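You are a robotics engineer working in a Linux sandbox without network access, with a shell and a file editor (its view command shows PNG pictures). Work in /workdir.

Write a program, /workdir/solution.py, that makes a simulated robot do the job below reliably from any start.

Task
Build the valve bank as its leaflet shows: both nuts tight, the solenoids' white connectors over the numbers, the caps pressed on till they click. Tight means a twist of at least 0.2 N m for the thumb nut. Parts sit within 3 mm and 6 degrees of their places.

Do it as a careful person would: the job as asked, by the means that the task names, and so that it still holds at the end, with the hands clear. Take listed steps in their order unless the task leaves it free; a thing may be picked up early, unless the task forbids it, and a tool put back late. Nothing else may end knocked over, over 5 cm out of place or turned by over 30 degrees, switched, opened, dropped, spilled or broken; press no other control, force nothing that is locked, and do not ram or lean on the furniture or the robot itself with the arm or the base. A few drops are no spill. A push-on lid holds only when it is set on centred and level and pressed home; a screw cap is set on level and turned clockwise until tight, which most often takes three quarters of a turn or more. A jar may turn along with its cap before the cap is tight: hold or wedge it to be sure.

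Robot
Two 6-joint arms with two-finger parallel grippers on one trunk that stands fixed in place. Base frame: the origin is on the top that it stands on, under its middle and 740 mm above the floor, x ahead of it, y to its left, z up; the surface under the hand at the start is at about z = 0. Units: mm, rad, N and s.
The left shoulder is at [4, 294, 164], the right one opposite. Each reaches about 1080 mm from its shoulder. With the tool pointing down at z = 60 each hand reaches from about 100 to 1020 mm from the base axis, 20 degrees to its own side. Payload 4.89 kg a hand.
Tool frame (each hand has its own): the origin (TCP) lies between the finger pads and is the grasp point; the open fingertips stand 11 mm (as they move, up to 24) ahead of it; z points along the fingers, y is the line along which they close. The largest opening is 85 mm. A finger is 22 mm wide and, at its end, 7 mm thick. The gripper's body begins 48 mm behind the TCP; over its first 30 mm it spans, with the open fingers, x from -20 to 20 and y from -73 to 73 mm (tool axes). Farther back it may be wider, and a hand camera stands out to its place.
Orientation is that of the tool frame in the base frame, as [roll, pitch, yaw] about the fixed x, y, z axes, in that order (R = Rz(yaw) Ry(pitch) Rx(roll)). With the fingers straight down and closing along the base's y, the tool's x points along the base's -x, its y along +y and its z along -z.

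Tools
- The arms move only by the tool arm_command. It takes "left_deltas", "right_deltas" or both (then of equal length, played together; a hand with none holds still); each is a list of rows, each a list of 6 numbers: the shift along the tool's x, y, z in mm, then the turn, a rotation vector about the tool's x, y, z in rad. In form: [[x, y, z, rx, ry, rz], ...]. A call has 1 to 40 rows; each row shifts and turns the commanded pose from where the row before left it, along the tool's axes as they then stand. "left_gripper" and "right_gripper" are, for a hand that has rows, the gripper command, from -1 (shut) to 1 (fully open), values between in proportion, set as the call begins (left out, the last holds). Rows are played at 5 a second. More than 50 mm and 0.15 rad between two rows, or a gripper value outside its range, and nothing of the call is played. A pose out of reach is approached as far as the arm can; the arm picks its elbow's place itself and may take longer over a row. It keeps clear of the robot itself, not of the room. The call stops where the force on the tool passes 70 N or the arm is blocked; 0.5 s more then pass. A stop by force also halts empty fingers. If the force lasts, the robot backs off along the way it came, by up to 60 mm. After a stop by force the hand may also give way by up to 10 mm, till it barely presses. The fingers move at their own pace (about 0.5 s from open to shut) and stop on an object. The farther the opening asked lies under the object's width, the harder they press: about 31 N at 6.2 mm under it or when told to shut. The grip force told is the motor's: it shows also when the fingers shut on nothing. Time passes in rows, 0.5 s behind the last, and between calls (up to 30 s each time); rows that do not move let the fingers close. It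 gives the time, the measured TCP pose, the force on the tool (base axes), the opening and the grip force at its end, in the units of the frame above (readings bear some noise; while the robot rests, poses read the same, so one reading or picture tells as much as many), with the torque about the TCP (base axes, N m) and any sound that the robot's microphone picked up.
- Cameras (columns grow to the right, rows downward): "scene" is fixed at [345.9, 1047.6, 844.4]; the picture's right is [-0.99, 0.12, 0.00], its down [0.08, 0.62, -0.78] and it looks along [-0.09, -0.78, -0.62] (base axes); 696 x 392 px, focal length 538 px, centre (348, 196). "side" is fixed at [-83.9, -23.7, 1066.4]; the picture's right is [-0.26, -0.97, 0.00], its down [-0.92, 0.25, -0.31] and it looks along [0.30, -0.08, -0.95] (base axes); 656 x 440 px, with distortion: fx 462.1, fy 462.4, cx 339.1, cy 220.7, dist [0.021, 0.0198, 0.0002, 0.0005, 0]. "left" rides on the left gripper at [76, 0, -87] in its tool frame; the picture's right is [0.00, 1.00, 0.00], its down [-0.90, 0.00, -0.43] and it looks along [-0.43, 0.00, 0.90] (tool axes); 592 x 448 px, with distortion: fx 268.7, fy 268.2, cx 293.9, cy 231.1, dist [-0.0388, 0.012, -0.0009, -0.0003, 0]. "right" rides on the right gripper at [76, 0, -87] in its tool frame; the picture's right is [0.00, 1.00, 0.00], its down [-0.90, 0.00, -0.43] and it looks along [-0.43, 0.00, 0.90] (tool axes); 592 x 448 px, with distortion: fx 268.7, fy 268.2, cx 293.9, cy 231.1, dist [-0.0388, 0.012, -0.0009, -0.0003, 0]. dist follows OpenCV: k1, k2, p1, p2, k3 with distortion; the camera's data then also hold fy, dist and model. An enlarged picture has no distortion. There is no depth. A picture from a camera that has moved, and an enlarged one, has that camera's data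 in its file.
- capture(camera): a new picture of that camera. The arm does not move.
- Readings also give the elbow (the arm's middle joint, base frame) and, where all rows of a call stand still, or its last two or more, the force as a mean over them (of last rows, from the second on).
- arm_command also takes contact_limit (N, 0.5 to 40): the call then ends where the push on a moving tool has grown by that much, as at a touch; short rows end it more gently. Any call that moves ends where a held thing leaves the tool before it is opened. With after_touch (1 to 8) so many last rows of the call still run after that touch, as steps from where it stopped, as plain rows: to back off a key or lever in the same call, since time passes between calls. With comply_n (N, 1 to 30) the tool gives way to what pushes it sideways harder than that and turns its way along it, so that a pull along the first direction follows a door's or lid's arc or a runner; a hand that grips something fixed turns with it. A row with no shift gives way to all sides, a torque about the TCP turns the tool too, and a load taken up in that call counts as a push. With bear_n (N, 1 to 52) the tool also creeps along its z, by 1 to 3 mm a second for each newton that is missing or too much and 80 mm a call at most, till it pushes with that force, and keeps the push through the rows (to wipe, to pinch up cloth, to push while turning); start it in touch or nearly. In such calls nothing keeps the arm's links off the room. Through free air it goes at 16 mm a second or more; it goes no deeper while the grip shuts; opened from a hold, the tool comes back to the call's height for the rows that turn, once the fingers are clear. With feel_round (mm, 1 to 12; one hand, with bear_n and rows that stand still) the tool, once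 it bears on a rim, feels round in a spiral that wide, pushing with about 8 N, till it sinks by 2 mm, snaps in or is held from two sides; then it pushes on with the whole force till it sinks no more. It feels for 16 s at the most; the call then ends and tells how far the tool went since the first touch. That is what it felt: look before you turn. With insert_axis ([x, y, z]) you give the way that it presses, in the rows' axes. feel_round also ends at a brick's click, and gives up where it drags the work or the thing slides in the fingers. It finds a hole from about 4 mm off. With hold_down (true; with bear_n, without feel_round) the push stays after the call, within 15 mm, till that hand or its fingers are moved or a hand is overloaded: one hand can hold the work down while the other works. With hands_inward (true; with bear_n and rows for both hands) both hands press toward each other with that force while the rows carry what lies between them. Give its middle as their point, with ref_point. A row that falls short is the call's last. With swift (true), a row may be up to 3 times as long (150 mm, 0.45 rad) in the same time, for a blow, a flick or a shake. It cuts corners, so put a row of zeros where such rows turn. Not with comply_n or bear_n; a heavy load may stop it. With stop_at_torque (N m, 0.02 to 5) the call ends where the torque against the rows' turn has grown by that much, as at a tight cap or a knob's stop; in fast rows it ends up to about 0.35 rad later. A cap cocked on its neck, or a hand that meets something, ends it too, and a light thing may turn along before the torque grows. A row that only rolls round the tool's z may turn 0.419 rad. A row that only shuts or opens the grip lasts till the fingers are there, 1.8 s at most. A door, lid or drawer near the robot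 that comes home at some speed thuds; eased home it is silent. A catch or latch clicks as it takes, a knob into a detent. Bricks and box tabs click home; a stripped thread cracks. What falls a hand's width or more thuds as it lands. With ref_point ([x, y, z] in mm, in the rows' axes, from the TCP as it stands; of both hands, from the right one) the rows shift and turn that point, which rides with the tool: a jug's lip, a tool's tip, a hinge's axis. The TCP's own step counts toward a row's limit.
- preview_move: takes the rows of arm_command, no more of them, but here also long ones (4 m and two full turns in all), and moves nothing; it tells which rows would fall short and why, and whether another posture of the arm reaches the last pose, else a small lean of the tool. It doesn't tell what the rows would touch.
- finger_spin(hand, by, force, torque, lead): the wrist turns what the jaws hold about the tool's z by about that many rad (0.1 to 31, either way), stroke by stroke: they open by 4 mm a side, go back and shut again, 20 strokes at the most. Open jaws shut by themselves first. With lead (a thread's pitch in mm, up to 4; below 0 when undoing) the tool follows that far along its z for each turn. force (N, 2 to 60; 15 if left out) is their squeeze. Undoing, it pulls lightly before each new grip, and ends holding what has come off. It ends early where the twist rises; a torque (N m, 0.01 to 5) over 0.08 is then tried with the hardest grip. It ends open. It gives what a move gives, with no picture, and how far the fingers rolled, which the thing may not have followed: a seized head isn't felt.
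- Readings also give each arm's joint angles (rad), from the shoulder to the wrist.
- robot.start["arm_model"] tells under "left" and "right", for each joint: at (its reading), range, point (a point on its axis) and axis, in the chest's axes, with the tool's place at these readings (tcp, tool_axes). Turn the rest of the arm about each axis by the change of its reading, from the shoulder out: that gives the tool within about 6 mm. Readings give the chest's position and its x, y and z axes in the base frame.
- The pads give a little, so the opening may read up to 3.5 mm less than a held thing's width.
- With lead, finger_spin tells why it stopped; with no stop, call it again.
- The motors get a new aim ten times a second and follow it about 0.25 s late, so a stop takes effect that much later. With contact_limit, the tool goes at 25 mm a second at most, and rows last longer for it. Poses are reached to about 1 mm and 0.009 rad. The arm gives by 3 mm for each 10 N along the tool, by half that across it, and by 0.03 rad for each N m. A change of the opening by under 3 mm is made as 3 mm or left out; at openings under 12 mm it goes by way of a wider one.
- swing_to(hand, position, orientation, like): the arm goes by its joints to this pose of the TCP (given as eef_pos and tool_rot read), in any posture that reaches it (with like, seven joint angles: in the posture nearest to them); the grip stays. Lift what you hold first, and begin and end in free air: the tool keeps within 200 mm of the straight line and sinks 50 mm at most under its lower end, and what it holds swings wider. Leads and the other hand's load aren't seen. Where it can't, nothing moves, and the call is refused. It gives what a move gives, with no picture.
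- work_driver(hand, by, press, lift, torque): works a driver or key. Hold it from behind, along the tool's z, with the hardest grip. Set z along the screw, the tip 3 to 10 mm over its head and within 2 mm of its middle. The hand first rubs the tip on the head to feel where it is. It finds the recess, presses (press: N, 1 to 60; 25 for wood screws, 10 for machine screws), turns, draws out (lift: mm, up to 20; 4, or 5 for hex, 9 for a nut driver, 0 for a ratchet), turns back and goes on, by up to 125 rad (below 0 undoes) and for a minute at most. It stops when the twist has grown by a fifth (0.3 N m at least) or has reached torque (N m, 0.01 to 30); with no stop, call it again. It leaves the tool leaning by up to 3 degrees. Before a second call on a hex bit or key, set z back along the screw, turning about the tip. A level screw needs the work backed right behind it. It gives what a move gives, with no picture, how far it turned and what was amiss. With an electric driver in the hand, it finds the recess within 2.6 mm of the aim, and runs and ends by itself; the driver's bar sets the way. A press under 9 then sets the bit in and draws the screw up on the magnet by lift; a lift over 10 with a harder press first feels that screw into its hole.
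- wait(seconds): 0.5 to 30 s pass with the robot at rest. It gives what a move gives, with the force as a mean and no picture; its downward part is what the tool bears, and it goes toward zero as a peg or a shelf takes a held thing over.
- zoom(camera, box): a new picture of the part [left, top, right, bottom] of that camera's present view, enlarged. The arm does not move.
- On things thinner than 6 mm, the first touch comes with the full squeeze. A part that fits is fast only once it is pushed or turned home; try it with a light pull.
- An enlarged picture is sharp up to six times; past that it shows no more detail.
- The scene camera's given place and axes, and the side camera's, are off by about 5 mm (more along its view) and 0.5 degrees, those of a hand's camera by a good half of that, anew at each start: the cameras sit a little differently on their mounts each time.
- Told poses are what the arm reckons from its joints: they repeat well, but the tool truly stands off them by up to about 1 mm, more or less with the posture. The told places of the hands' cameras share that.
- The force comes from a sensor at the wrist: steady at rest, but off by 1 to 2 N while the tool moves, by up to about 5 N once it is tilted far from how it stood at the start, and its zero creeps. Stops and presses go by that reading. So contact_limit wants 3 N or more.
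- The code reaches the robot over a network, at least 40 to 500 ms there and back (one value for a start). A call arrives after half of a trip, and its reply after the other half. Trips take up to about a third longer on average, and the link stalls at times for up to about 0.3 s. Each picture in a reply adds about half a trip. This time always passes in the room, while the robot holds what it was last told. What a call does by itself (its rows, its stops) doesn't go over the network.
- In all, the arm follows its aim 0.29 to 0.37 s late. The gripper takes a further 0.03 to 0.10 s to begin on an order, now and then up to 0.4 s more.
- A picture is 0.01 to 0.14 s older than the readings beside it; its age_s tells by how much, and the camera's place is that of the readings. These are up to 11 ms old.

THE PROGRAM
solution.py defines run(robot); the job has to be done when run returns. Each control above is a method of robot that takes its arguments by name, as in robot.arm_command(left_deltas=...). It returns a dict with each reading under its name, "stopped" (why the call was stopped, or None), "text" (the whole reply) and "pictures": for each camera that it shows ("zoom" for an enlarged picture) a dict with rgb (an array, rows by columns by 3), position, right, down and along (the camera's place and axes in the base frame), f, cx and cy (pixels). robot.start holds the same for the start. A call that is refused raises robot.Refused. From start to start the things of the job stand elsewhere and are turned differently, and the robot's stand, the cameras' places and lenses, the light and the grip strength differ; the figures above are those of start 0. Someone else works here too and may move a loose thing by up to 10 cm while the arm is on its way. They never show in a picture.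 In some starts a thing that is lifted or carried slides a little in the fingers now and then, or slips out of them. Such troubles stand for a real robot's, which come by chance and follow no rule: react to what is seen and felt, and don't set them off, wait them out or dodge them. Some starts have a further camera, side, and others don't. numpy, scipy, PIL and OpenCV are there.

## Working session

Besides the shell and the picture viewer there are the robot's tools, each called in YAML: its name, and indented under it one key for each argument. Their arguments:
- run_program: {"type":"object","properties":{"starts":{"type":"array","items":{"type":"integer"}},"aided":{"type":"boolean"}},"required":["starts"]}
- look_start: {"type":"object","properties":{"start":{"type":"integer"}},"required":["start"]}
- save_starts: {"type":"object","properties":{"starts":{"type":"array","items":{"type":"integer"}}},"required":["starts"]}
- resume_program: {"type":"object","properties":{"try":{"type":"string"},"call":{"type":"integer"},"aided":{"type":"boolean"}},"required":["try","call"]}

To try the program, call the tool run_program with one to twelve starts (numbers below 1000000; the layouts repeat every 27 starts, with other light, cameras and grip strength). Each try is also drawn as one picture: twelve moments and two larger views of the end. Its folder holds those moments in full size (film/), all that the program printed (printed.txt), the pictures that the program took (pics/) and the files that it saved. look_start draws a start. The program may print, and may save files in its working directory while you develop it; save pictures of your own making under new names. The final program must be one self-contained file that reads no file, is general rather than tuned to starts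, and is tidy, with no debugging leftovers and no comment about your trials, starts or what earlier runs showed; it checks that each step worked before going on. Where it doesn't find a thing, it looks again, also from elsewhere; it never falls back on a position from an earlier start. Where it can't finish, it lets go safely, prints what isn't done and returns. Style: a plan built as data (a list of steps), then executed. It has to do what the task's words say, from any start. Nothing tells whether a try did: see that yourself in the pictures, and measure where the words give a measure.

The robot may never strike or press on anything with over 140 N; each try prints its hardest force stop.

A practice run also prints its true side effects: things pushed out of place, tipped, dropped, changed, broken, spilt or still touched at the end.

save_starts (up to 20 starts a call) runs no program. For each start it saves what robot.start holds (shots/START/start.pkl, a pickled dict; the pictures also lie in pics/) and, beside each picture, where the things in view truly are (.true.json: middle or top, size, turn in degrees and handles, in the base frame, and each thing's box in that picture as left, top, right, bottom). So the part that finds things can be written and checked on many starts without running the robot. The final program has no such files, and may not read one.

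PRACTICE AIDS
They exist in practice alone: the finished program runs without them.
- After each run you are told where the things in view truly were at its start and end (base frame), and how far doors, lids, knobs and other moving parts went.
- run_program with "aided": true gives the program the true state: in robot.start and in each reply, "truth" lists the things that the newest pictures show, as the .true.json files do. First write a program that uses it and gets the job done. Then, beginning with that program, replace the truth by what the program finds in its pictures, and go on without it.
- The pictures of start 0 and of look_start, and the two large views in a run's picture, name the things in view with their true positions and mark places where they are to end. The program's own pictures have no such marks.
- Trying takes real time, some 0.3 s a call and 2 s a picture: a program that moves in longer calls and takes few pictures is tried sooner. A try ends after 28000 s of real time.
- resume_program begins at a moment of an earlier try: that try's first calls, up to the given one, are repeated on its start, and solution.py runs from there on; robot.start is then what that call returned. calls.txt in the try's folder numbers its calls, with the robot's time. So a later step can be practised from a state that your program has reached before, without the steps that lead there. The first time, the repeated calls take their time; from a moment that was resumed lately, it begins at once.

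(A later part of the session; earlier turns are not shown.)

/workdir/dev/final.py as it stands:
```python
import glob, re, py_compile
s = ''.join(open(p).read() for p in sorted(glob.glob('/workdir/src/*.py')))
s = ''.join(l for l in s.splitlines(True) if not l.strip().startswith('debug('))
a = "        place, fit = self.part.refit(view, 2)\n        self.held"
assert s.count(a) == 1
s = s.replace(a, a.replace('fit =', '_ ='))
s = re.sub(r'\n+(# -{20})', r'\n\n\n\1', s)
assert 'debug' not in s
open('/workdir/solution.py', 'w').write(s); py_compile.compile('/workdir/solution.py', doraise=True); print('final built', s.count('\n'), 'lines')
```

```bash
cd /workdir && cat src/a_base.py src/d_kin.py src/e_room.py
```

```text
"""Builds the valve bank of the leaflet with a two-armed robot.

The program surveys the bench with the hand cameras, reads the solenoids' order off
the leaflet, writes the job down as a list of steps and carries them out. Poses are
4x4 matrices in the base frame; units are mm, rad and N.
"""
import copy
import itertools
from collections import namedtuple
from contextlib import contextmanager
from dataclasses import dataclass
from functools import cached_property, partial
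from operator import attrgetter, itemgetter

import cv2
import numpy as np
from scipy.spatial.transform import Rotation

PI = np.pi
UP = np.array([0.0, 0.0, 1.0])


class Trouble(Exception):
    """A move or a check went wrong; the step may be tried again."""


class NoRoute(Trouble):
    """A pose cannot be got to; nothing has moved."""


class Impasse(Trouble):
    """No way on is in sight, so that many more attempts are of no use."""


# ---------------------------------------------------------------- poses

def shift(x=0.0, y=0.0, z=0.0):
    pose = np.eye(4)
    pose[:3, 3] = x, y, z
    return pose


def turn(x=0.0, y=0.0, z=0.0):
    pose = np.eye(4)
    pose[:3, :3] = cv2.Rodrigues(np.array([x, y, z], float))[0]
    return pose


def twist(step):
    """The pose of a shift followed by a rotation vector."""
    return shift(*step[:3]) @ turn(*step[3:])


def untwist(pose):
    return np.r_[pose[:3, 3], Rotation.from_matrix(pose[:3, :3]).as_rotvec()]


def inverse(pose):
    back = np.eye(4)
    back[:3, :3] = pose[:3, :3].T
    back[:3, 3] = -pose[:3, :3].T @ pose[:3, 3]
    return back


def apply(pose, points):
    return np.asarray(points, float) @ pose[:3, :3].T + pose[:3, 3]


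def heading(pose):
    return np.arctan2(pose[1, 0], pose[0, 0])


def wrap(angle):
    return (angle + PI) % (2 * PI) - PI


def norm(vectors):
    return np.linalg.norm(vectors, axis=-1)


def apart(first, second):
    """How far two poses lie apart, in mm; a turn counts as it moves a point 50 mm out."""
    return norm(untwist(inverse(first) @ second) * [1, 1, 1, 50, 50, 50])


def hand_pose(position, yaw=0.0, lean=0.0):
    """Fingers down, the camera looking toward `yaw`; `lean` raises them that way."""
    return shift(*position) @ turn(z=yaw) @ turn(y=PI - lean)


# ---------------------------------------------------------------- the robot's build

SIDES = {'left': 1, 'right': -1}
SHOULDER_HEIGHT, SHOULDER_OFFSET, ELBOW_OFFSET, WRIST_OFFSET = 164.0, 138.0, 131.0, 127.0
UPPER_ARM, FOREARM, WRIST_LINK, HAND_LENGTH = 425.0, 392.0, 100.0, 242.0
JOINT_LOW = np.array([-2.9, -1.6, 0.15, -1.1, 0.3, -3.0])
JOINT_HIGH = np.array([2.9, 1.9, 2.82, 4.7, 2.84, 3.0])
FULL_OPENING = 85.0


def arm_foot(side):
    return np.array([60.0, 420.0 * side, 0.0])


def tip_ahead(opening):
    """How far the fingertips stand ahead of the TCP: they swing on links."""
    link = 57.15
    return 24.3 - link + np.sqrt(link ** 2 - (opening / 2 - 6) ** 2)


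def forward(side, joints):
    """For rows of joint angles: the tool's poses, and the links as (start, end, radius)."""
    q = np.atleast_2d(joints).T[..., None]
    out = np.hstack([np.cos(q[0]), -side * np.sin(q[0]), 0 * q[0]])
    inner = side * np.cross(out, UP)
    foot = arm_foot(side) + 0 * out
    shoulder = foot + SHOULDER_HEIGHT * UP + SHOULDER_OFFSET * inner
    upper = np.sin(q[1]) * out + np.cos(q[1]) * UP
    elbow = shoulder + UPPER_ARM * upper - ELBOW_OFFSET * inner
    wrist = elbow + FOREARM * (np.sin(q[1] + q[2]) * out + np.cos(q[1] + q[2]) * UP)
    pitch = q[1] + q[2] - q[3]
    link = np.cos(pitch) * out - np.sin(pitch) * UP
    knee = wrist + WRIST_OFFSET * inner
    centre = knee + WRIST_LINK * link
    z = np.cos(q[4]) * inner - np.sin(q[4]) * (np.sin(pitch) * out + np.cos(pitch) * UP)
    x = side * np.sin(q[5]) * np.cross(z, link) - np.cos(q[5]) * link
    poses = np.tile(np.eye(4), (len(out), 1, 1))
    poses[:, :3] = np.stack([x, np.cross(z, x), z, centre + HAND_LENGTH * z], -1)
    links = [(foot, foot + 183 * UP, 60), (shoulder - 100 * inner, shoulder + 20 * inner, 60),
             (shoulder, shoulder + 400 * upper, 50), (elbow + 20 * inner, elbow + 140 * inner, 55),
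             (elbow, wrist, 38), (wrist - 20 * inner, knee, 40),
             (knee - 10 * link, centre + 10 * link, 40), (centre - 20 * z, centre + 105 * z, 40)]
    return poses, links


def solve_joints(side, pose):
    """The joint angles for a tool pose, elbow up; None where there are none."""
    z = pose[:3, 2]
    centre = pose[:3, 3] - HAND_LENGTH * z - arm_foot(side)
    offset = SHOULDER_OFFSET - ELBOW_OFFSET + WRIST_OFFSET
    distance = norm(centre[:2])
    if distance < offset + 20:
        return None
    bearing = np.arctan2(centre[1], centre[0]) + side * np.arcsin(offset / distance)
    out = np.array([np.cos(bearing), np.sin(bearing), 0.0])
    inner = side * np.array([out[1], -out[0], 0.0])
    pitch = np.arctan2(-z @ out, -z[2])
    reach = centre @ out - WRIST_LINK * np.cos(pitch)
    rise = centre[2] - SHOULDER_HEIGHT + WRIST_LINK * np.sin(pitch)
    cosine = (reach ** 2 + rise ** 2 - UPPER_ARM ** 2 - FOREARM ** 2) / (2 * UPPER_ARM * FOREARM)
    if abs(cosine) > 1:
        return None
    elbow = np.arccos(cosine)
    lift = np.arctan2(reach, rise) - np.arctan2(FOREARM * np.sin(elbow), UPPER_ARM + FOREARM * cosine)
    link = np.cos(pitch) * out - np.sin(pitch) * UP
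    roll = np.arctan2(side * pose[:3, 0] @ np.cross(z, link), -pose[:3, 0] @ link)
    joints = np.array([wrap(-side * bearing), lift, elbow, lift + elbow - pitch,
                       np.arccos(np.clip(inner @ z, -1, 1)), roll])
    return joints if ((JOINT_LOW < joints) & (joints < JOINT_HIGH)).all() else None


def finger_balls(opening):
    """Balls (x, y, z, radius) that cover the fingers and their links, in the tool's frame."""
    tip, half = tip_ahead(opening), opening / 2
    knuckle = np.array([0, half + 19, tip - 51, 13])
    crank = np.array([0, 51 + opening / 10, -62 - opening / 4, 13])
    one = [[x, half + 4, tip - 4, 4.5] for x in (-7, 0, 7)]
    one += [[x, half + 6, tip - back, 6.5] for x in (-5, 5) for back in (12, 22, 32)]
    one += [[x, half + 6, tip - 45, 10] for x in (-5, 5)]
    one += [knuckle + share * (crank - knuckle) for share in (0, 1 / 3, 2 / 3, 1)]
    return np.vstack([one, np.array(one) * [1, -1, 1, 1]])


HAND_BALLS = np.array(
    [[0, y, z, 21] for y in (-17, 17) for z in (-68, -88)]
    + [[*point, 14] for point in ring(25, -112, 0, 0, 8)[0]]
    + [[-44, y, z, 14] for y in (-6, 6) for z in (-93, -109)]
    + [[81, 0, -98, 20], [55, 0, -114, 9]], float)


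# ---------------------------------------------------------------- clearance and routes

MAST_POLE = (np.array([[0.0, 0.0, 106.0]]), np.array([[-165.0, 0.0, 850.0]]), 20)
MAST_FOOT = Shape([Rod(55, 0, 40, 'grey'), Rod(45, 40, 90, 'grey'), box(185, 50, 90, 106, 'grey', x=-17.5)])
PLINTHS = [(arm_foot(side) + [30 * UP], arm_foot(side) + [40 * UP], 76) for side in SIDES.values()]
PARKED = np.array([1.5, 0.0, 0.38, 0.38, PI / 2, 0.0])
# The distances (mm) that the robot's controller keeps between its own links.
OWN_MARGINS, OTHER_POST_MARGIN, OTHER_ARM_MARGIN, PLINTH_MARGIN = (42, 30, 43), 21, 40, 34
POLE_MARGINS = {'upper arm': 40, 'forearm': 30, 'wrist': 13, 'hand': 10, 'fingers': 10, 'load': 0}
ELBOW_BULGE = 24.0
JOINT_MARGINS = np.array([0.02, 0.02, 0.18, 0.02, 0.02, 0.02])
CHANCE = np.random.default_rng(0)


def capsule_gap(points, capsule):
    start, end, radius = capsule
    start, span = start[:, None], (end - start)[:, None]
    share = np.clip(((points - start) * span).sum(-1) / (span * span).sum(-1), 0, 1)
    return norm(points - start - share[..., None] * span) - radius


def capsule_balls(capsules):
    centres, radii = [], []
    for start, end, radius in capsules:
        share = np.linspace(0, 1, int(norm(end[0] - start[0]) / 30) + 2)
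        centres.append(start[:, None] + share[None, :, None] * (end - start)[:, None])
        radii.append(np.full(len(share), radius))
    return np.hstack(centres), np.concatenate(radii)


def riding_balls(poses, balls):
    return balls[:, :3] @ poses[:, :3, :3].transpose(0, 2, 1) + poses[:, None, :3, 3], balls[:, 3]


def arm_capsules(side, joints):
    """An arm at rest as capsules, the last one round its whole hand."""
    poses, links = forward(side, joints)
    tool, along = poses[:, :3, 3], poses[:, :3, 2]
    return links + [(tool - 100 * along, tool - 60 * along, 100)]


def rod_between(start, end, radius):
    """A capsule as a shape with its pose."""
    length = norm(end - start)
    cuts = np.linspace(-0.6 * radius, length + 0.6 * radius, int(length / 80) + 2)
    pose = shift(*start)
    pose[:3, :3] = Rotation.align_vectors([end - start], [UP])[0].as_matrix()
    return Shape([Rod(radius, a, b, 'grey') for a, b in zip(cuts, cuts[1:])]), pose


def arm_screens(side, joints):
    """What of an arm may stand between a camera and the bench."""
    return [rod_between(start[0], end[0], radius + 10) for start, end, radius in forward(side, joints)[1]]


def shape_gap(centres, shape, pose):
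    """The distance of points from a shape; infinite for those that are far from it."""
    gap = np.full(centres.shape[:-1], np.inf)
    near = norm(centres - apply(pose, shape.middle)) < shape.radius + 120
    if near.any():
        gap[near] = shape.gap(apply(inverse(pose), centres[near]))
    return gap


def strayed(joints, scale):
    """Joint angles moved at random, but so that the hand keeps its lean."""
    stray = scale * CHANCE.normal(size=6) * [0.4, 0.4, 0.5, 0, 0, 0.6]
    stray[3] = stray[1] + stray[2]
    return np.clip(joints + stray, JOINT_LOW, JOINT_HIGH)


@dataclass
class Room:
    """What one arm has to keep clear of, with its fingers at `opening` and holding `load`."""
    side: int
    other: np.ndarray
    things: list
    bounds: np.ndarray
    opening: float
    load: np.ndarray = None
    floor: float = 0.0
    finger_margin: float = 1.5
    body_margin: float = 7.0
    slack: float = 0.0

    def gaps(self, joints):
        """The room (mm) left beyond each margin: a row for each pair that might meet."""
        joints = np.asarray(joints)
        poses, links = forward(self.side, joints)
        groups = {'upper arm': capsule_balls(links[1:3]), 'forearm': capsule_balls(links[3:5]),
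                  'wrist': capsule_balls(links[5:]), 'hand': riding_balls(poses, HAND_BALLS),
                  'fingers': riding_balls(poses, finger_balls(self.opening))}
        if self.load is not None:
            groups['load'] = riding_balls(poses, np.c_[self.load, np.zeros(len(self.load))])
        post, *others = arm_capsules(-self.side, self.other)
        gaps = list(50 * np.minimum(joints - JOINT_LOW - JOINT_MARGINS, JOINT_HIGH - joints - 0.02).T)
        for name, (centres, radii) in groups.items():
            guards = [(post, OTHER_POST_MARGIN), (MAST_POLE, POLE_MARGINS[name])]
            guards += [(capsule, OTHER_ARM_MARGIN) for capsule in others]
            if 'arm' not in name:
                guards += [*zip(links, OWN_MARGINS), *((plinth, PLINTH_MARGIN) for plinth in PLINTHS)]
            fine = name in ('fingers', 'load')
            margin = self.finger_margin if fine else self.body_margin + ELBOW_BULGE * (name == 'forearm')
            each = [capsule_gap(centres, capsule) - (self.body_margin if name == 'load' else kept)
                    for capsule, kept in guards]
            each += [shape_gap(centres, *thing) - margin
                     for thing in self.things + [(MAST_FOOT, np.eye(4))]]
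            for axis in (0, 1):
                each += [centres[..., axis] - self.bounds[0, axis] - margin,
                         self.bounds[1, axis] - centres[..., axis] - margin]
            each.append(centres[..., 2] - (self.floor if fine else margin))
            gaps.append((np.array(each) - radii).min(-1))
        return np.vstack(gaps)

    def crowding(self, poses):
        """For each tool pose how near it comes to things; infinite if too near or out of reach."""
        solved = [solve_joints(self.side, pose) for pose in poses]
        reached = np.array([joints is not None for joints in solved], bool)
        costs = np.full(len(solved), np.inf)
        if reached.any():
            gaps = self.gaps([joints for joints in solved if joints is not None])
            costs[reached] = np.where(gaps < -self.slack, np.inf, np.exp(-np.abs(gaps) / 8)).sum(0)
        return costs

    def routes(self, start, goal):
        """Yields clear routes, each a list of joint angles, the plainest first.

        The last resort are trees of clear paths, grown from both ends till they meet.
        A gap that is too small at an end of the route may stay as small on the way.
        """
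        least = np.minimum(self.gaps([start, goal]).min(1, keepdims=True) - 2, 0)

        def is_clear(a, b):
            path = np.linspace(a, b, int(np.abs(b - a).max() / 0.03) + 2)
            return all((self.gaps(part) >= least).all() for part in (path[::6], path))

        def raised(joints, height):
            return solve_joints(self.side, shift(z=height) @ forward(self.side, joints)[0][0])

        def taut(route):
            for k in range(len(route) - 2, 0, -1):
                if is_clear(route[k - 1], route[k + 1]):
                    del route[k]
            return route

        def detours():
            yield []
            for height in (30, 80, 160, 280):
                yield [raised((start + goal) / 2, height)]
                yield [raised(start, height), raised(goal, height)]
            for attempt in range(120):
                vias = np.linspace(start, goal, 3 + attempt % 2)[1:-1]
                yield [strayed(via, min(0.4 + attempt / 60, 1.5)) for via in vias]
            trees = [[start]], [[goal]]
            for tree in trees * 500:
                path = tree[CHANCE.integers(len(tree))]
                via = strayed(path[-1], 0.6)
                if is_clear(path[-1], via):
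                    tree.append(path + [via])
                    out, back = (min(each, key=lambda path: norm((path[-1] - via)[:5])) for each in trees)
                    if is_clear(out[-1], back[-1]):
                        yield taut(out + back[::-1])[1:-1]

        for vias in detours():
            route = [start, *vias, goal]
            if all(via is not None for via in vias) and all(map(is_clear, route, route[1:])):
                yield route
```

```bash
cd /workdir && cat src/f_arm.py; python3 dev/final.py && python3 tmp/lint.py; wc solution.py
```

```text
# ---------------------------------------------------------------- one arm

ROW_SHIFT, ROW_TURN, ROWS_A_SECOND, ROWS_A_CALL = 49.0, 0.148, 5, 40
GIVE = 0.3  # mm that the arm yields along the tool for each N
CAMERA_IN_TOOL = shift(76, 0, -87) @ turn(y=-0.4445) @ turn(z=PI / 2)


def rows_through(poses):
    return np.array([untwist(inverse(a) @ b) for a, b in zip(poses, poses[1:])])


def hand_shape(opening):
    """Boxes round the gripper, in the tool's frame: what it hides from its camera."""
    tip, half = tip_ahead(opening), opening / 2
    solids = [box(46, 150, -110, -54, 'grey')]
    for side in (-1, 1):
        solids += [box(24, 11, tip - 40, tip + 1, 'grey', y=side * (half + 4.5)),
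                   box(24, 18, tip - 46, tip - 16, 'grey', y=side * (half + 9)),
                   box(40, 60, -50, tip - 36, 'grey', y=side * (half + 28))]
    return Shape(solids, spacing=100)


class Arm:
    """One arm with its gripper and camera. `aim` follows the commanded pose."""

    def __init__(self, robot, name):
        self.robot, self.name, self.side = robot, name, SIDES[name]
        self.readings = robot.start
        self.aim = self.pose
        self.mount = np.eye(4)
        self.heard = []
        self.camera = self.look()

    def reading(self, key):
        return self.readings[f'{self.name}_{key}']

    @property
    def pose(self):
        pose = shift(*self.reading('eef_pos'))
        pose[:3, :3] = Rotation.from_euler('xyz', self.reading('tool_rot')).as_matrix()
        return pose

    @property
    def joints(self):
        return np.delete(self.reading('joint angles'), 2)

    @property
    def opening(self):
        return self.reading('width')

    @property
    def push(self):
        """The force with which something below bears against the tool."""
        return self.reading('wrist_force')[2]

    @property
    def torque(self):
        """The torque with which something resists a clockwise turn of the upright tool."""
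        return self.reading('ft_torque')[2]

    def play(self, rows, opening=None, **options):
        """Plays rows; returns why they were stopped, or None."""
        options[f'{self.name}_deltas'] = np.asarray(rows, float).tolist()
        if opening is not None:
            options[f'{self.name}_gripper'] = float(np.clip(2 * opening / FULL_OPENING - 1, -1, 1))
        self.readings = self.robot.arm_command(**options)
        self.heard.append(str(self.readings.get('heard')))
        for row in rows:
            self.aim = self.aim @ twist(row)
        off = untwist(inverse(self.aim) @ self.pose)
        if self.readings['stopped'] or norm(off[:3]) > 2.5 or norm(off[3:]) > 0.025:
            self.aim = self.pose
        return self.readings['stopped']

    def follow(self, rows, goal, opening=None, **options):
        """Plays rows that lead to a goal, and checks that the tool arrives.

        Returns whether it touched something before that, as a `contact_limit` allows it to.
        """
        for first in range(0, len(rows), ROWS_A_CALL):
            stopped = self.play(rows[first:first + ROWS_A_CALL], opening, **options)
            if stopped and 'as much as was asked' in stopped:
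                return True
            if stopped:
                raise Trouble(f'the {self.name} arm was stopped: {stopped}')
        off = untwist(inverse(goal) @ self.pose)
        if norm(off[:3]) > 7 or norm(off[3:]) > 0.05:
            raise Trouble(f'the {self.name} arm fell {norm(off[:3]):.0f} mm short')
        return False

    def rows_to(self, goal, speed):
        step = untwist(inverse(self.aim) @ goal)
        longest = min(speed / ROWS_A_SECOND, ROW_SHIFT)
        count = int(max(norm(step[:3]) / longest, norm(step[3:]) / ROW_TURN)) + 1
        return rows_through([self.aim @ twist(step * k / count) for k in range(count + 1)])

    def glide(self, goal, speed=200, opening=None):
        """Goes straight to a pose through free air."""
        self.follow(self.rows_to(goal, speed), goal, opening)

    def probe(self, goal, force, speed=25):
        """Goes straight toward a pose, gently; returns whether it met something."""
        return self.follow(self.rows_to(goal, speed), goal, contact_limit=force)

    def settle(self, goal, within=0.35, turn_within=0.012, tries=4):
        """Takes out what is left between the measured pose and the goal, across and in turn."""
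        for _ in range(tries):
            off = untwist(inverse(self.pose) @ goal)
            if norm(off[:2]) < within and abs(off[5]) < turn_within:
                return
            self.glide(self.aim @ twist(0.6 * off))

    def bear(self, force, **options):
        """Pushes along the fingers with a force and eases off; returns the pose that it got to."""
        stopped = self.play(np.zeros((5, 6)), bear_n=force, **options)
        pose, give = self.pose, GIVE * max(self.push, 0)
        if stopped and 'feel_round' not in options:
            raise Trouble(f'the {self.name} arm was stopped: {stopped}')
        if give > 1.5:
            self.play([[0, 0, 1 - give, 0, 0, 0]])
        self.aim = self.pose
        return pose @ shift(z=give / 10)

    def withdraw(self, distance, speed=100):
        """Draws back along the fingers, out of touch."""
        stopped = self.play(self.rows_to(self.aim @ shift(z=-distance), speed))
        self.aim = self.pose
        if stopped:
            raise Trouble(f'the {self.name} arm was stopped: {stopped}')

    def grip(self, opening):
        self.play([np.zeros(6)], opening)

    def accepts(self, poses):
        """Whether the robot's own check lets the tool pass through these poses."""
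        chosen = np.unique(np.linspace(0, len(poses) - 1, ROWS_A_CALL).round().astype(int))
        rows = rows_through([self.aim] + [poses[index] for index in chosen])
        try:
            reply = self.robot.preview_move(**{f'{self.name}_deltas': rows.tolist()})
        except self.robot.Refused:
            return True
        return 'fall short' not in reply['text']

    def poses_between(self, start, goal):
        """Tool poses a row apart, on the way on which all joints turn evenly."""
        for count in itertools.count(1):
            poses = forward(self.side, np.linspace(start, goal, count + 1))[0]
            rows = rows_through(poses)
            if norm(rows[:, :3]).max() < ROW_SHIFT - 5 and norm(rows[:, 3:]).max() < ROW_TURN - 0.015:
                return list(poses[1:])

    def travel(self, goal, room, opening=None):
        """Goes to a pose by a route that is clear in the room."""
        joints = solve_joints(self.side, goal)
        if joints is None:
            raise NoRoute(f'a pose is out of the {self.name} arm\'s reach')
        for route in itertools.islice(room.routes(self.joints, joints), 4):
            legs = [self.poses_between(a, b) for a, b in zip(route, route[1:])]
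            if self.accepts(sum(legs, [])):
                for poses in legs:
                    rows = np.vstack([self.rows_to(poses[0], np.inf), *rows_through(poses)])
                    self.follow(rows, poses[-1], opening)
                return
        raise NoRoute(f'the {self.name} arm finds no clear route')

    def own_screens(self, pose, opening):
        joints = solve_joints(self.side, pose)
        return [(hand_shape(opening), pose)] + ([] if joints is None else arm_screens(self.side, joints)[:5])

    def view_from(self, pose):
        """The camera as it would stand with the open hand at a pose."""
        view = copy.copy(self.camera)
        view.pose = pose @ CAMERA_IN_TOOL @ self.mount
        view.screens = self.own_screens(pose, FULL_OPENING)
        return view

    def look(self, points=None):
        """A picture of the hand's camera; enlarged round the points, if any are given."""
        if points is None:
            picture = self.robot.capture(camera=self.name)['pictures'][self.name]
        else:
            pixels, size = self.view_from(self.pose).project(points), self.camera.size
            low, high = pixels.min(0), pixels.max(0)
            half = size / 2 * np.clip(((high - low) / size).max(), 1 / 6, 1)
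            middle = np.clip((low + high) / 2, half, size - half)
            part = np.r_[middle - half, middle + half].round().astype(int).tolist()
            picture = self.robot.zoom(camera=self.name, box=part)['pictures']['zoom']
        view = View(picture, self.pose @ CAMERA_IN_TOOL, self.mount)
        view.screens = self.own_screens(self.pose, self.opening)
        return view
final built 2248 lines
unused global run
unused local release step
unused local start_thread step
unused local erase mask
longest line 117
undefined set()
[]
  2248  13158 106282 solution.py
```

```bash
cd /workdir && cp solution.py tmp/final_047.py && cp -r src tmp/src_047
```

```text
(no output)
```

run_program:
  starts: [180,187,188,190,191,197,199,203,209,210,211,213]

```text
start 180: the program ran to its end; ended at 909 s after 621 calls; force stops 0; side effects: none; picture: runs/047_start180/film.png
truly, at the start (base frame, mm): valve cartridge middle [398.0, 214.0, 39.0], turned -117.0 degrees; valve cartridge middle [331.0, 39.0, 39.0], turned -7.0 degrees; valve cartridge middle [224.0, 469.0, 39.0], turned -43.0 degrees; clamp bar middle [180.0, 313.0, 18.0], turned -100.0 degrees; red solenoid middle [189.0, -231.0, 16.0], turned 53.0 degrees; black solenoid middle [152.0, 27.0, 16.0], turned -53.0 degrees; green solenoid middle [264.0, -423.0, 16.0], turned -6.0 degrees; thumb nut middle [242.0, -338.0, 9.0], turned 68.0 degrees; thumb nut middle [329.0, -378.0, 9.0], turned -125.0 degrees; solenoid cap middle [364.0, -148.0, 8.0], turned 98.0 degrees; solenoid cap middle [111.0, -124.0, 8.0], turned -37.0 degrees; solenoid cap middle [352.0, -247.0, 8.0], turned -9.0 degrees; stock carton middle [599.0, 314.0, 45.0], turned -91.0 degrees; stock carton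 middle [599.0, -320.0, 50.0], turned -90.0 degrees; valve bank leaflet middle [533.0, 0.0, 133.0], turned -90.0 degrees; stock carton middle [599.0, 494.0, 60.0], turned -90.0 degrees
truly, at the end (base frame, mm): valve cartridge middle [254.0, -3.0, 61.0], turned -86.0 degrees; valve cartridge middle [254.0, 49.0, 61.0], turned -127.0 degrees; valve cartridge middle [254.0, -55.0, 61.0], turned 90.0 degrees; clamp bar middle [254.0, -3.0, 54.0], turned -90.0 degrees; red solenoid middle [248.0, 49.0, 74.0], turned -90.0 degrees; black solenoid middle [248.0, -2.0, 74.0], turned -91.0 degrees; green solenoid middle [248.0, -56.0, 74.0], turned -89.0 degrees; thumb nut middle [254.0, -103.0, 67.0], turned -159.0 degrees; thumb nut middle [254.0, 97.0, 67.0], turned -85.0 degrees; solenoid cap middle [254.0, -55.0, 99.0], turned 99.0 degrees; solenoid cap middle [254.0, 49.0, 99.0], turned 57.0 degrees; solenoid cap middle [254.0, -3.0, 99.0], turned 66.0 degrees
thumb nut onto stud 2: the thumb nut has slid in the fingers
thumb nut onto stud 2: the thumb nut has slid in the fingers
cap onto station 2: the left arm was stopped: stopped in row 5 (left hand): the held thing left the tool; the commanded pose is now the measured one
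The valve bank is built.

start 187: the program ran to its end; ended at 937 s after 584 calls; force stops 0; side effects: none; picture: runs/047_start187/film.png
truly, at the start (base frame, mm): valve cartridge middle [376.0, 45.0, 11.0], turned 46.0 degrees; valve cartridge middle [118.0, 23.0, 39.0], turned -6.0 degrees; valve cartridge middle [153.0, 79.0, 39.0], turned -55.0 degrees; clamp bar middle [229.0, 268.0, 18.0], turned -96.0 degrees; red solenoid middle [325.0, -503.0, 16.0], turned 147.0 degrees; black solenoid middle [320.0, -303.0, 16.0], turned -114.0 degrees; green solenoid middle [420.0, -380.0, 16.0], turned -59.0 degrees; thumb nut middle [327.0, -244.0, 9.0], turned -73.0 degrees; thumb nut middle [339.0, -390.0, 9.0], turned 49.0 degrees; solenoid cap middle [374.0, 14.0, 8.0], turned 64.0 degrees; solenoid cap middle [390.0, -154.0, 8.0], turned -44.0 degrees; solenoid cap middle [80.0, -188.0, 8.0], turned -95.0 degrees; stock carton middle [599.0, 264.0, 45.0], turned -91.0 degrees; valve bank leaflet middle [528.0, -53.0, 133.0], turned -90.0 degrees; stock carton middle [599.0, -370.0, 50.0], turned -90.0 degrees; cartridge rack middle [327.0, 247.0, 10.0], turned -90.0 degrees
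truly, at the end (base frame, mm): valve cartridge middle [254.0, -105.0, 61.0], turned -131.0 degrees; valve cartridge middle [254.0, -53.0, 61.0], turned -110.0 degrees; valve cartridge middle [254.0, -1.0, 61.0], turned -175.0 degrees; clamp bar middle [254.0, -53.0, 54.0], turned -90.0 degrees; red solenoid middle [248.0, -2.0, 74.0], turned -90.0 degrees; black solenoid middle [249.0, -52.0, 74.0], turned -89.0 degrees; green solenoid middle [248.0, -105.0, 74.0], turned -90.0 degrees; thumb nut middle [254.0, 47.0, 67.0], turned -31.0 degrees; thumb nut middle [254.0, -153.0, 67.0], turned 88.0 degrees; solenoid cap middle [254.0, -1.0, 100.0], turned 64.0 degrees; solenoid cap middle [254.0, -53.0, 99.0], turned 2.0 degrees; solenoid cap middle [254.0, -106.0, 100.0], turned -96.0 degrees
The valve bank is built.

start 188: the program ran to its end; ended at 846 s after 578 calls; force stops 0; side effects: none; picture: runs/047_start188/film.png
truly, at the start (base frame, mm): valve cartridge middle [419.0, 275.0, 39.0], turned -10.0 degrees; valve cartridge middle [93.0, 68.0, 39.0], turned -14.0 degrees; valve cartridge middle [389.0, 13.0, 39.0], turned 19.0 degrees; clamp bar middle [250.0, 326.0, 18.0], turned -87.0 degrees; red solenoid middle [339.0, -150.0, 16.0], turned 10.0 degrees; black solenoid middle [369.0, -458.0, 16.0], turned 147.0 degrees; green solenoid middle [193.0, -278.0, 16.0], turned 49.0 degrees; thumb nut middle [272.0, -268.0, 9.0], turned -71.0 degrees; thumb nut middle [304.0, -343.0, 9.0], turned -82.0 degrees; solenoid cap middle [154.0, -127.0, 8.0], turned 18.0 degrees; solenoid cap middle [368.0, -318.0, 8.0], turned -69.0 degrees; solenoid cap middle [169.0, -199.0, 8.0], turned 32.0 degrees; stock carton middle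 [599.0, 314.0, 45.0], turned -91.0 degrees; stock carton middle [599.0, 494.0, 60.0], turned -90.0 degrees; valve bank leaflet middle [534.0, -3.0, 133.0], turned -88.0 degrees; stock carton middle [599.0, -320.0, 50.0], turned -90.0 degrees
truly, at the end (base frame, mm): valve cartridge middle [254.0, -55.0, 61.0], turned 64.0 degrees; valve cartridge middle [254.0, 49.0, 61.0], turned -164.0 degrees; valve cartridge middle [254.0, -3.0, 61.0], turned 64.0 degrees; clamp bar middle [254.0, -2.0, 54.0], turned -90.0 degrees; red solenoid middle [247.0, 48.0, 74.0], turned -90.0 degrees; black solenoid middle [248.0, -4.0, 74.0], turned -90.0 degrees; green solenoid middle [248.0, -55.0, 74.0], turned -90.0 degrees; thumb nut middle [254.0, 97.0, 67.0], turned 167.0 degrees; thumb nut middle [254.0, -103.0, 67.0], turned 8.0 degrees; solenoid cap middle [254.0, -55.0, 100.0], turned 17.0 degrees; solenoid cap middle [254.0, -3.0, 99.0], turned -69.0 degrees; solenoid cap middle [254.0, 49.0, 100.0], turned -118.0 degrees
thumb nut onto stud 1: the right arm was stopped: stopped in row 7 (right hand): the held thing left the tool; the commanded pose is now the measured one
thumb nut onto stud 1: the thumb nut has slid in the fingers
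The valve bank is built.

start 190: the program ran to its end; ended at 860 s after 536 calls; force stops 0; side effects: none; picture: runs/047_start190/film.png
truly, at the start (base frame, mm): valve cartridge middle [306.0, 152.0, 39.0], turned -131.0 degrees; valve cartridge middle [164.0, 65.0, 39.0], turned 115.0 degrees; valve cartridge middle [241.0, 301.0, 39.0], turned 60.0 degrees; clamp bar middle [120.0, 229.0, 18.0], turned -55.0 degrees; red solenoid middle [247.0, -360.0, 16.0], turned 145.0 degrees; black solenoid middle [373.0, -222.0, 16.0], turned 93.0 degrees; green solenoid middle [344.0, -342.0, 16.0], turned -1.0 degrees; thumb nut middle [177.0, -242.0, 9.0], turned 35.0 degrees; thumb nut middle [296.0, -298.0, 9.0], turned 72.0 degrees; solenoid cap middle [378.0, -14.0, 8.0], turned -47.0 degrees; solenoid cap middle [324.0, -84.0, 8.0], turned 132.0 degrees; solenoid cap middle [394.0, -77.0, 8.0], turned -168.0 degrees; stock carton middle [599.0, 314.0, 45.0], turned -91.0 degrees; stock carton middle [599.0, -320.0, 50.0], turned -90.0 degrees; stock carton middle [599.0, 494.0, 60.0], turned -90.0 degrees; stock carton middle [599.0, -500.0, 65.0], turned -90.0 degrees
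truly, at the end (base frame, mm): valve cartridge middle [254.0, -55.0, 61.0], turned -130.0 degrees; valve cartridge middle [254.0, -3.0, 61.0], turned 146.0 degrees; valve cartridge middle [254.0, 49.0, 61.0], turned -60.0 degrees; clamp bar middle [254.0, -2.0, 54.0], turned -90.0 degrees; red solenoid middle [248.0, 49.0, 74.0], turned -90.0 degrees; black solenoid middle [248.0, -2.0, 74.0], turned -90.0 degrees; green solenoid middle [248.0, -54.0, 74.0], turned -90.0 degrees; thumb nut middle [254.0, -103.0, 67.0], turned 160.0 degrees; thumb nut middle [254.0, 97.0, 67.0], turned 100.0 degrees; solenoid cap middle [254.0, 49.0, 100.0], turned -47.0 degrees; solenoid cap middle [254.0, -55.0, 100.0], turned -138.0 degrees; solenoid cap middle [254.0, -3.0, 100.0], turned 147.0 degrees
clamp bar over the stems: the clamp bar has slid in the fingers
The valve bank is built.

start 191: the program ran to its end; ended at 951 s after 576 calls; force stops 0; side effects: none; picture: runs/047_start191/film.png
truly, at the start (base frame, mm): valve cartridge middle [61.0, 153.0, 39.0], turned -86.0 degrees; valve cartridge middle [405.0, 198.0, 39.0], turned 59.0 degrees; valve cartridge middle [366.0, 76.0, 11.0], turned 134.0 degrees; clamp bar middle [223.0, 337.0, 18.0], turned -82.0 degrees; red solenoid middle [123.0, -92.0, 16.0], turned -27.0 degrees; black solenoid middle [271.0, -392.0, 16.0], turned -27.0 degrees; green solenoid middle [277.0, -182.0, 16.0], turned -135.0 degrees; thumb nut middle [196.0, -455.0, 9.0], turned -158.0 degrees; thumb nut middle [406.0, -264.0, 9.0], turned 28.0 degrees; solenoid cap middle [174.0, -219.0, 8.0], turned 15.0 degrees; solenoid cap middle [382.0, -344.0, 8.0], turned -146.0 degrees; solenoid cap middle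 [62.0, -163.0, 8.0], turned 153.0 degrees; stock carton middle [599.0, 314.0, 45.0], turned -91.0 degrees; valve bank leaflet middle [569.0, -5.0, 133.0], turned -91.0 degrees; stock carton middle [599.0, 494.0, 60.0], turned -90.0 degrees; stock carton middle [599.0, -320.0, 50.0], turned -90.0 degrees
truly, at the end (base frame, mm): valve cartridge middle [254.0, 49.0, 61.0], turned 156.0 degrees; valve cartridge middle [254.0, -3.0, 61.0], turned 89.0 degrees; valve cartridge middle [254.0, -55.0, 61.0], turned 101.0 degrees; clamp bar middle [253.0, -3.0, 54.0], turned -90.0 degrees; red solenoid middle [247.0, 49.0, 74.0], turned -90.0 degrees; black solenoid middle [248.0, -3.0, 74.0], turned -90.0 degrees; green solenoid middle [248.0, -55.0, 74.0], turned -90.0 degrees; thumb nut middle [254.0, -103.0, 67.0], turned -48.0 degrees; thumb nut middle [254.0, 97.0, 67.0], turned 113.0 degrees; solenoid cap middle [254.0, 49.0, 100.0], turned -75.0 degrees; solenoid cap middle [254.0, -55.0, 99.0], turned -147.0 degrees; solenoid cap middle [254.0, -3.0, 99.0], turned 152.0 degrees
The valve bank is built.

start 197: the program ran to its end; ended at 851 s after 573 calls; force stops 0; side effects: none; picture: runs/047_start197/film.png
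truly, at the start (base frame, mm): valve cartridge middle [222.0, 139.0, 45.0], turned -103.0 degrees; valve cartridge middle [94.0, 140.0, 39.0], turned -157.0 degrees; valve cartridge middle [113.0, 306.0, 39.0], turned -127.0 degrees; clamp bar middle [228.0, 310.0, 18.0], turned -89.0 degrees; red solenoid middle [134.0, -118.0, 16.0], turned 125.0 degrees; black solenoid middle [102.0, 6.0, 16.0], turned -95.0 degrees; green solenoid middle [403.0, -388.0, 16.0], turned 86.0 degrees; thumb nut middle [260.0, -275.0, 9.0], turned -152.0 degrees; thumb nut middle [255.0, -387.0, 9.0], turned -14.0 degrees; solenoid cap middle [164.0, 88.0, 8.0], turned 80.0 degrees; solenoid cap middle [267.0, -481.0, 8.0], turned 44.0 degrees; solenoid cap middle [91.0, -262.0, 8.0], turned 149.0 degrees; valve bank leaflet middle [504.0, -3.0, 133.0], turned -88.0 degrees; stock carton middle [599.0, 314.0, 45.0], turned -91.0 degrees; stock carton middle [599.0, 494.0, 60.0], turned -90.0 degrees; cartridge rack middle [327.0, 297.0, 10.0], turned -90.0 degrees
truly, at the end (base frame, mm): valve cartridge middle [254.0, -3.0, 61.0], turned -133.0 degrees; valve cartridge middle [254.0, 49.0, 61.0], turned 85.0 degrees; valve cartridge middle [254.0, -55.0, 61.0], turned -157.0 degrees; clamp bar middle [254.0, -2.0, 54.0], turned -90.0 degrees; red solenoid middle [248.0, 49.0, 74.0], turned -90.0 degrees; black solenoid middle [248.0, -3.0, 74.0], turned -90.0 degrees; green solenoid middle [249.0, -55.0, 74.0], turned -90.0 degrees; thumb nut middle [254.0, 97.0, 67.0], turned -24.0 degrees; thumb nut middle [254.0, -103.0, 67.0], turned -36.0 degrees; solenoid cap middle [254.0, 49.0, 100.0], turned 155.0 degrees; solenoid cap middle [254.0, -55.0, 100.0], turned 58.0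 degrees; solenoid cap middle [254.0, -3.0, 100.0], turned 134.0 degrees
The valve bank is built.

start 199: the program ran to its end; ended at 777 s after 565 calls; force stops 0; side effects: none; picture: runs/047_start199/film.png
truly, at the start (base frame, mm): valve cartridge middle [397.0, 261.0, 39.0], turned 147.0 degrees; valve cartridge middle [362.0, 177.0, 39.0], turned 173.0 degrees; valve cartridge middle [63.0, 291.0, 39.0], turned 53.0 degrees; clamp bar middle [241.0, 271.0, 18.0], turned -96.0 degrees; red solenoid middle [361.0, -121.0, 16.0], turned -130.0 degrees; black solenoid middle [119.0, -70.0, 16.0], turned -170.0 degrees; green solenoid middle [241.0, -430.0, 16.0], turned -54.0 degrees; thumb nut middle [288.0, -342.0, 9.0], turned -77.0 degrees; thumb nut middle [350.0, -272.0, 9.0], turned -91.0 degrees; solenoid cap middle [120.0, -7.0, 8.0], turned -131.0 degrees; solenoid cap middle [216.0, -192.0, 8.0], turned 139.0 degrees; solenoid cap middle [169.0, -493.0, 8.0], turned -126.0 degrees; stock carton middle [599.0, -320.0, 50.0], turned -90.0 degrees; stock carton middle [599.0, -500.0, 65.0], turned -90.0 degrees; cartridge rack middle [327.0, 297.0, 10.0], turned -90.0 degrees; valve bank leaflet middle [528.0, -3.0, 133.0], turned -90.0 degrees
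truly, at the end (base frame, mm): valve cartridge middle [254.0, -3.0, 61.0], turned -168.0 degrees; valve cartridge middle [254.0, 49.0, 61.0], turned 113.0 degrees; valve cartridge middle [254.0, -55.0, 61.0], turned 54.0 degrees; clamp bar middle [254.0, -3.0, 54.0], turned -90.0 degrees; red solenoid middle [248.0, 49.0, 74.0], turned -90.0 degrees; black solenoid middle [248.0, -3.0, 74.0], turned -90.0 degrees; green solenoid middle [248.0, -55.0, 74.0], turned -90.0 degrees; thumb nut middle [254.0, -103.0, 67.0], turned 48.0 degrees; thumb nut middle [254.0, 97.0, 67.0], turned -50.0 degrees; solenoid cap middle [254.0, -3.0, 100.0], turned -177.0 degrees; solenoid cap middle [254.0, 49.0, 99.0], turned 50.0 degrees; solenoid cap middle [254.0, -55.0, 100.0], turned -52.0 degrees
The valve bank is built.

start 203: the program ran to its end; ended at 927 s after 584 calls; force stops 0; side effects: none; picture: runs/047_start203/film.png
truly, at the start (base frame, mm): valve cartridge middle [344.0, 143.0, 39.0], turned -88.0 degrees; valve cartridge middle [254.0, 160.0, 39.0], turned -4.0 degrees; valve cartridge middle [91.0, 282.0, 39.0], turned -36.0 degrees; clamp bar middle [169.0, 260.0, 18.0], turned -80.0 degrees; red solenoid middle [188.0, -328.0, 16.0], turned 112.0 degrees; black solenoid middle [47.0, 83.0, 16.0], turned 94.0 degrees; green solenoid middle [253.0, -185.0, 16.0], turned 144.0 degrees; thumb nut middle [4.0, -112.0, 9.0], turned 178.0 degrees; thumb nut middle [214.0, -389.0, 9.0], turned -29.0 degrees; solenoid cap middle [310.0, -409.0, 8.0], turned -109.0 degrees; solenoid cap middle [292.0, 35.0, 8.0], turned -169.0 degrees; solenoid cap middle [341.0, -220.0, 8.0], turned -124.0 degrees; stock carton middle [549.0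, -320.0, 50.0], turned -90.0 degrees; valve bank leaflet middle [478.0, -3.0, 133.0], turned -90.0 degrees; stock carton middle [549.0, -500.0, 65.0], turned -90.0 degrees; stock carton middle [549.0, 314.0, 45.0], turned -91.0 degrees
truly, at the end (base frame, mm): valve cartridge middle [204.0, -3.0, 61.0], turned -41.0 degrees; valve cartridge middle [204.0, 49.0, 61.0], turned -125.0 degrees; valve cartridge middle [204.0, -55.0, 61.0], turned -20.0 degrees; clamp bar middle [204.0, -2.0, 54.0], turned -90.0 degrees; red solenoid middle [198.0, 48.0, 74.0], turned -90.0 degrees; black solenoid middle [198.0, -2.0, 74.0], turned -90.0 degrees; green solenoid middle [198.0, -55.0, 74.0], turned -90.0 degrees; thumb nut middle [204.0, -103.0, 67.0], turned 173.0 degrees; thumb nut middle [204.0, 97.0, 67.0], turned 118.0 degrees; solenoid cap middle [204.0, 49.0, 100.0], turned -109.0 degrees; solenoid cap middle [204.0, -54.0, 100.0], turned -109.0 degrees; solenoid cap middle [204.0, -3.0, 100.0], turned -168.0 degrees
clamp bar over the stems: the clamp bar has slid in the fingers
The valve bank is built.

start 209: the program ran to its end; ended at 1333 s after 781 calls; force stops 0; side effects: none; picture: runs/047_start209/film.png
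truly, at the start (base frame, mm): valve cartridge middle [98.0, 214.0, 39.0], turned 6.0 degrees; valve cartridge middle [345.0, 67.0, 39.0], turned -161.0 degrees; valve cartridge middle [335.0, -76.0, 39.0], turned 47.0 degrees; clamp bar middle [232.0, 301.0, 18.0], turned -92.0 degrees; red solenoid middle [274.0, -353.0, 16.0], turned 128.0 degrees; black solenoid middle [25.0, -279.0, 16.0], turned 24.0 degrees; green solenoid middle [108.0, -93.0, 16.0], turned 176.0 degrees; thumb nut middle [387.0, -367.0, 9.0], turned 71.0 degrees; thumb nut middle [346.0, -214.0, 9.0], turned -100.0 degrees; solenoid cap middle [296.0, -208.0, 8.0], turned 132.0 degrees; solenoid cap middle [179.0, -217.0, 8.0], turned 143.0 degrees; solenoid cap middle [391.0, -38.0, 8.0], turned -133.0 degrees; valve bank leaflet middle [522.0, -6.0, 133.0], turned -88.0 degrees; stock carton middle [599.0, 314.0, 45.0], turned -91.0 degrees; stock carton middle [599.0, 494.0, 60.0], turned -89.0 degrees; stock carton middle [599.0, -320.0, 50.0], turned -89.0 degrees
truly, at the end (base frame, mm): valve cartridge middle [254.0, 49.0, 61.0], turned -113.0 degrees; valve cartridge middle [254.0, -3.0, 61.0], turned -146.0 degrees; valve cartridge middle [254.0, -55.0, 61.0], turned 61.0 degrees; clamp bar middle [254.0, -2.0, 54.0], turned -90.0 degrees; red solenoid middle [248.0, 49.0, 74.0], turned -90.0 degrees; black solenoid middle [248.0, -3.0, 74.0], turned -90.0 degrees; green solenoid middle [248.0, -55.0, 74.0], turned -90.0 degrees; thumb nut middle [254.0, 97.0, 67.0], turned 113.0 degrees; thumb nut middle [254.0, -103.0, 67.0], turned -67.0 degrees; solenoid cap middle [254.0, -3.0, 99.0], turned 131.0 degrees; solenoid cap middle [254.0, 49.0, 100.0], turned 56.0 degrees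; solenoid cap middle [254.0, -55.0, 99.0], turned -78.0 degrees
clamp bar over the stems: the right arm was stopped: stopped in row 5 (right hand): the held thing left the tool; the commanded pose is now the measured one
red solenoid onto station 1: the red solenoid has slid in the fingers
red solenoid onto station 1: the left arm was stopped: stopped in row 5 (left hand): the held thing left the tool; the commanded pose is now the measured one
red solenoid onto station 1: the red solenoid has slid in the fingers
black solenoid onto station 2: the left arm was stopped: stopped in row 6 (left hand): the held thing left the tool; the commanded pose is now the measured one
green solenoid onto station 3: the left arm was stopped: stopped in row 4 (left hand): the held thing left the tool; the commanded pose is now the measured one
cap onto station 3: the left arm was stopped: stopped in row 6 (left hand): the held thing left the tool; the commanded pose is now the measured one
The valve bank is built.

start 210: the program ran to its end; ended at 948 s after 657 calls; force stops 0; side effects: none; picture: runs/047_start210/film.png
truly, at the start (base frame, mm): valve cartridge middle [399.0, 157.0, 39.0], turned 121.0 degrees; valve cartridge middle [248.0, 120.0, 11.0], turned 18.0 degrees; valve cartridge middle [356.0, -8.0, 39.0], turned 44.0 degrees; clamp bar middle [192.0, 231.0, 18.0], turned -118.0 degrees; red solenoid middle [309.0, -476.0, 16.0], turned -174.0 degrees; black solenoid middle [356.0, -83.0, 16.0], turned -117.0 degrees; green solenoid middle [402.0, -460.0, 16.0], turned -7.0 degrees; thumb nut middle [170.0, -500.0, 9.0], turned -66.0 degrees; thumb nut middle [350.0, -215.0, 9.0], turned -3.0 degrees; solenoid cap middle [101.0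, -87.0, 8.0], turned 51.0 degrees; solenoid cap middle [413.0, -347.0, 8.0], turned 36.0 degrees; solenoid cap middle [228.0, -521.0, 8.0], turned -31.0 degrees; stock carton middle [599.0, 214.0, 45.0], turned -91.0 degrees; stock carton middle [599.0, 394.0, 60.0], turned -89.0 degrees; stock carton middle [599.0, -420.0, 50.0], turned -89.0 degrees; valve bank leaflet middle [528.0, -103.0, 133.0], turned -90.0 degrees
truly, at the end (base frame, mm): valve cartridge middle [254.0, -102.0, 61.0], turned 166.0 degrees; valve cartridge middle [254.0, -155.0, 61.0], turned -56.0 degrees; valve cartridge middle [254.0, -50.0, 61.0], turned -46.0 degrees; clamp bar middle [253.0, -102.0, 54.0], turned -90.0 degrees; red solenoid middle [248.0, -51.0, 74.0], turned -90.0 degrees; black solenoid middle [248.0, -103.0, 74.0], turned -90.0 degrees; green solenoid middle [248.0, -154.0, 74.0], turned -90.0 degrees; thumb nut middle [254.0, -203.0, 67.0], turned 80.0 degrees; thumb nut middle [254.0, -3.0, 67.0], turned 43.0 degrees; solenoid cap middle [254.0, -50.0, 99.0], turned -24.0 degrees; solenoid cap middle [254.0, -102.0, 99.0], turned 80.0 degrees; solenoid cap middle [254.0, -155.0, 99.0], turned 75.0 degrees
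green solenoid onto station 3: the green solenoid does not sit right
The valve bank is built.

start 211: the program ran to its end; ended at 1045 s after 604 calls; force stops 0; side effects: none; picture: runs/047_start211/film.png
truly, at the start (base frame, mm): valve cartridge middle [71.0, 166.0, 39.0], turned -72.0 degrees; valve cartridge middle [407.0, 291.0, 39.0], turned 7.0 degrees; valve cartridge middle [342.0, 118.0, 39.0], turned -42.0 degrees; clamp bar middle [240.0, 219.0, 18.0], turned -90.0 degrees; red solenoid middle [393.0, -272.0, 16.0], turned 3.0 degrees; black solenoid middle [362.0, -162.0, 16.0], turned -86.0 degrees; green solenoid middle [375.0, -370.0, 16.0], turned -111.0 degrees; thumb nut middle [246.0, -430.0, 9.0], turned -100.0 degrees; thumb nut middle [87.0, -297.0, 9.0], turned 7.0 degrees; solenoid cap middle [431.0, -331.0, 8.0], turned 138.0 degrees; solenoid cap middle [370.0, 10.0, 8.0], turned -122.0 degrees; solenoid cap middle [199.0, -262.0, 8.0], turned 129.0 degrees; valve bank leaflet middle [532.0, -58.0, 133.0], turned -90.0 degrees; stock carton middle [599.0, -370.0, 50.0], turned -90.0 degrees; stock carton middle [599.0, -550.0, 65.0], turned -90.0 degrees; stock carton middle [599.0, 264.0, 45.0], turned -91.0 degrees
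truly, at the end (base frame, mm): valve cartridge middle [254.0, -2.0, 61.0], turned 168.0 degrees; valve cartridge middle [254.0, -105.0, 61.0], turned 53.0 degrees; valve cartridge middle [254.0, -53.0, 61.0], turned -27.0 degrees; clamp bar middle [254.0, -53.0, 54.0], turned -90.0 degrees; red solenoid middle [248.0, -1.0, 74.0], turned -90.0 degrees; black solenoid middle [248.0, -53.0, 74.0], turned -90.0 degrees; green solenoid middle [248.0, -105.0, 74.0], turned -90.0 degrees; thumb nut middle [254.0, 47.0, 67.0], turned 15.0 degrees; thumb nut middle [254.0, -153.0, 67.0], turned 150.0 degrees; solenoid cap middle [254.0, -105.0, 99.0], turned 48.0 degrees; solenoid cap middle [254.0, -53.0, 100.0], turned -122.0 degrees; solenoid cap middle [254.0, -1.0, 100.0], turned 128.0 degrees
red solenoid onto station 1: the red solenoid has slid in the fingers
red solenoid onto station 1: the red solenoid has slid in the fingers
The valve bank is built.

start 213: the program ran to its end; ended at 1075 s after 577 calls; force stops 0; side effects: none; picture: runs/047_start213/film.png
truly, at the start (base frame, mm): valve cartridge middle [341.0, 20.0, 39.0], turned -142.0 degrees; valve cartridge middle [297.0, -51.0, 45.0], turned -38.0 degrees; valve cartridge middle [397.0, 1.0, 39.0], turned 155.0 degrees; clamp bar middle [183.0, 171.0, 18.0], turned -87.0 degrees; red solenoid middle [204.0, -402.0, 16.0], turned -20.0 degrees; black solenoid middle [270.0, -377.0, 16.0], turned -48.0 degrees; green solenoid middle [363.0, -90.0, 16.0], turned 124.0 degrees; thumb nut middle [167.0, -489.0, 9.0], turned -91.0 degrees; thumb nut middle [141.0, -145.0, 9.0], turned -77.0 degrees; solenoid cap middle [404.0, -521.0, 8.0], turned -179.0 degrees; solenoid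 cap middle [97.0, -91.0, 8.0], turned -175.0 degrees; solenoid cap middle [260.0, -489.0, 8.0], turned -103.0 degrees; valve bank leaflet middle [528.0, -103.0, 133.0], turned -90.0 degrees; stock carton middle [599.0, -420.0, 50.0], turned -89.0 degrees; stock carton middle [599.0, -600.0, 65.0], turned -90.0 degrees; stock carton middle [599.0, 214.0, 45.0], turned -91.0 degrees
truly, at the end (base frame, mm): valve cartridge middle [254.0, -51.0, 61.0], turned 38.0 degrees; valve cartridge middle [254.0, -155.0, 61.0], turned 52.0 degrees; valve cartridge middle [254.0, -103.0, 61.0], turned -131.0 degrees; clamp bar middle [254.0, -102.0, 54.0], turned -90.0 degrees; red solenoid middle [247.0, -50.0, 74.0], turned -90.0 degrees; black solenoid middle [248.0, -103.0, 74.0], turned -90.0 degrees; green solenoid middle [248.0, -154.0, 74.0], turned -90.0 degrees; thumb nut middle [254.0, -203.0, 67.0], turned -123.0 degrees; thumb nut middle [254.0, -3.0, 67.0], turned -32.0 degrees; solenoid cap middle [254.0, -103.0, 99.0], turned -134.0 degrees; solenoid cap middle [254.0, -51.0, 100.0], turned 34.0 degrees; solenoid cap middle [254.0, -155.0, 99.0], turned 3.0 degrees
The valve bank is built.
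```

```bash
cd /workdir; ls runs/047_start209 runs/047_start209/film | head -40; cmp solution.py tmp/final_047.py
```

```text
runs/047_start209:
calls.txt
film
film.png
pics
printed.txt
solution.py

runs/047_start209/film:
00_0s.png
01_45s.png
02_97s.png
03_146s.png
04_210s.png
05_330s.png
06_457s.png
07_707s.png
08_828s.png
09_972s.png
10_1194s.png
11_1333s.png
```

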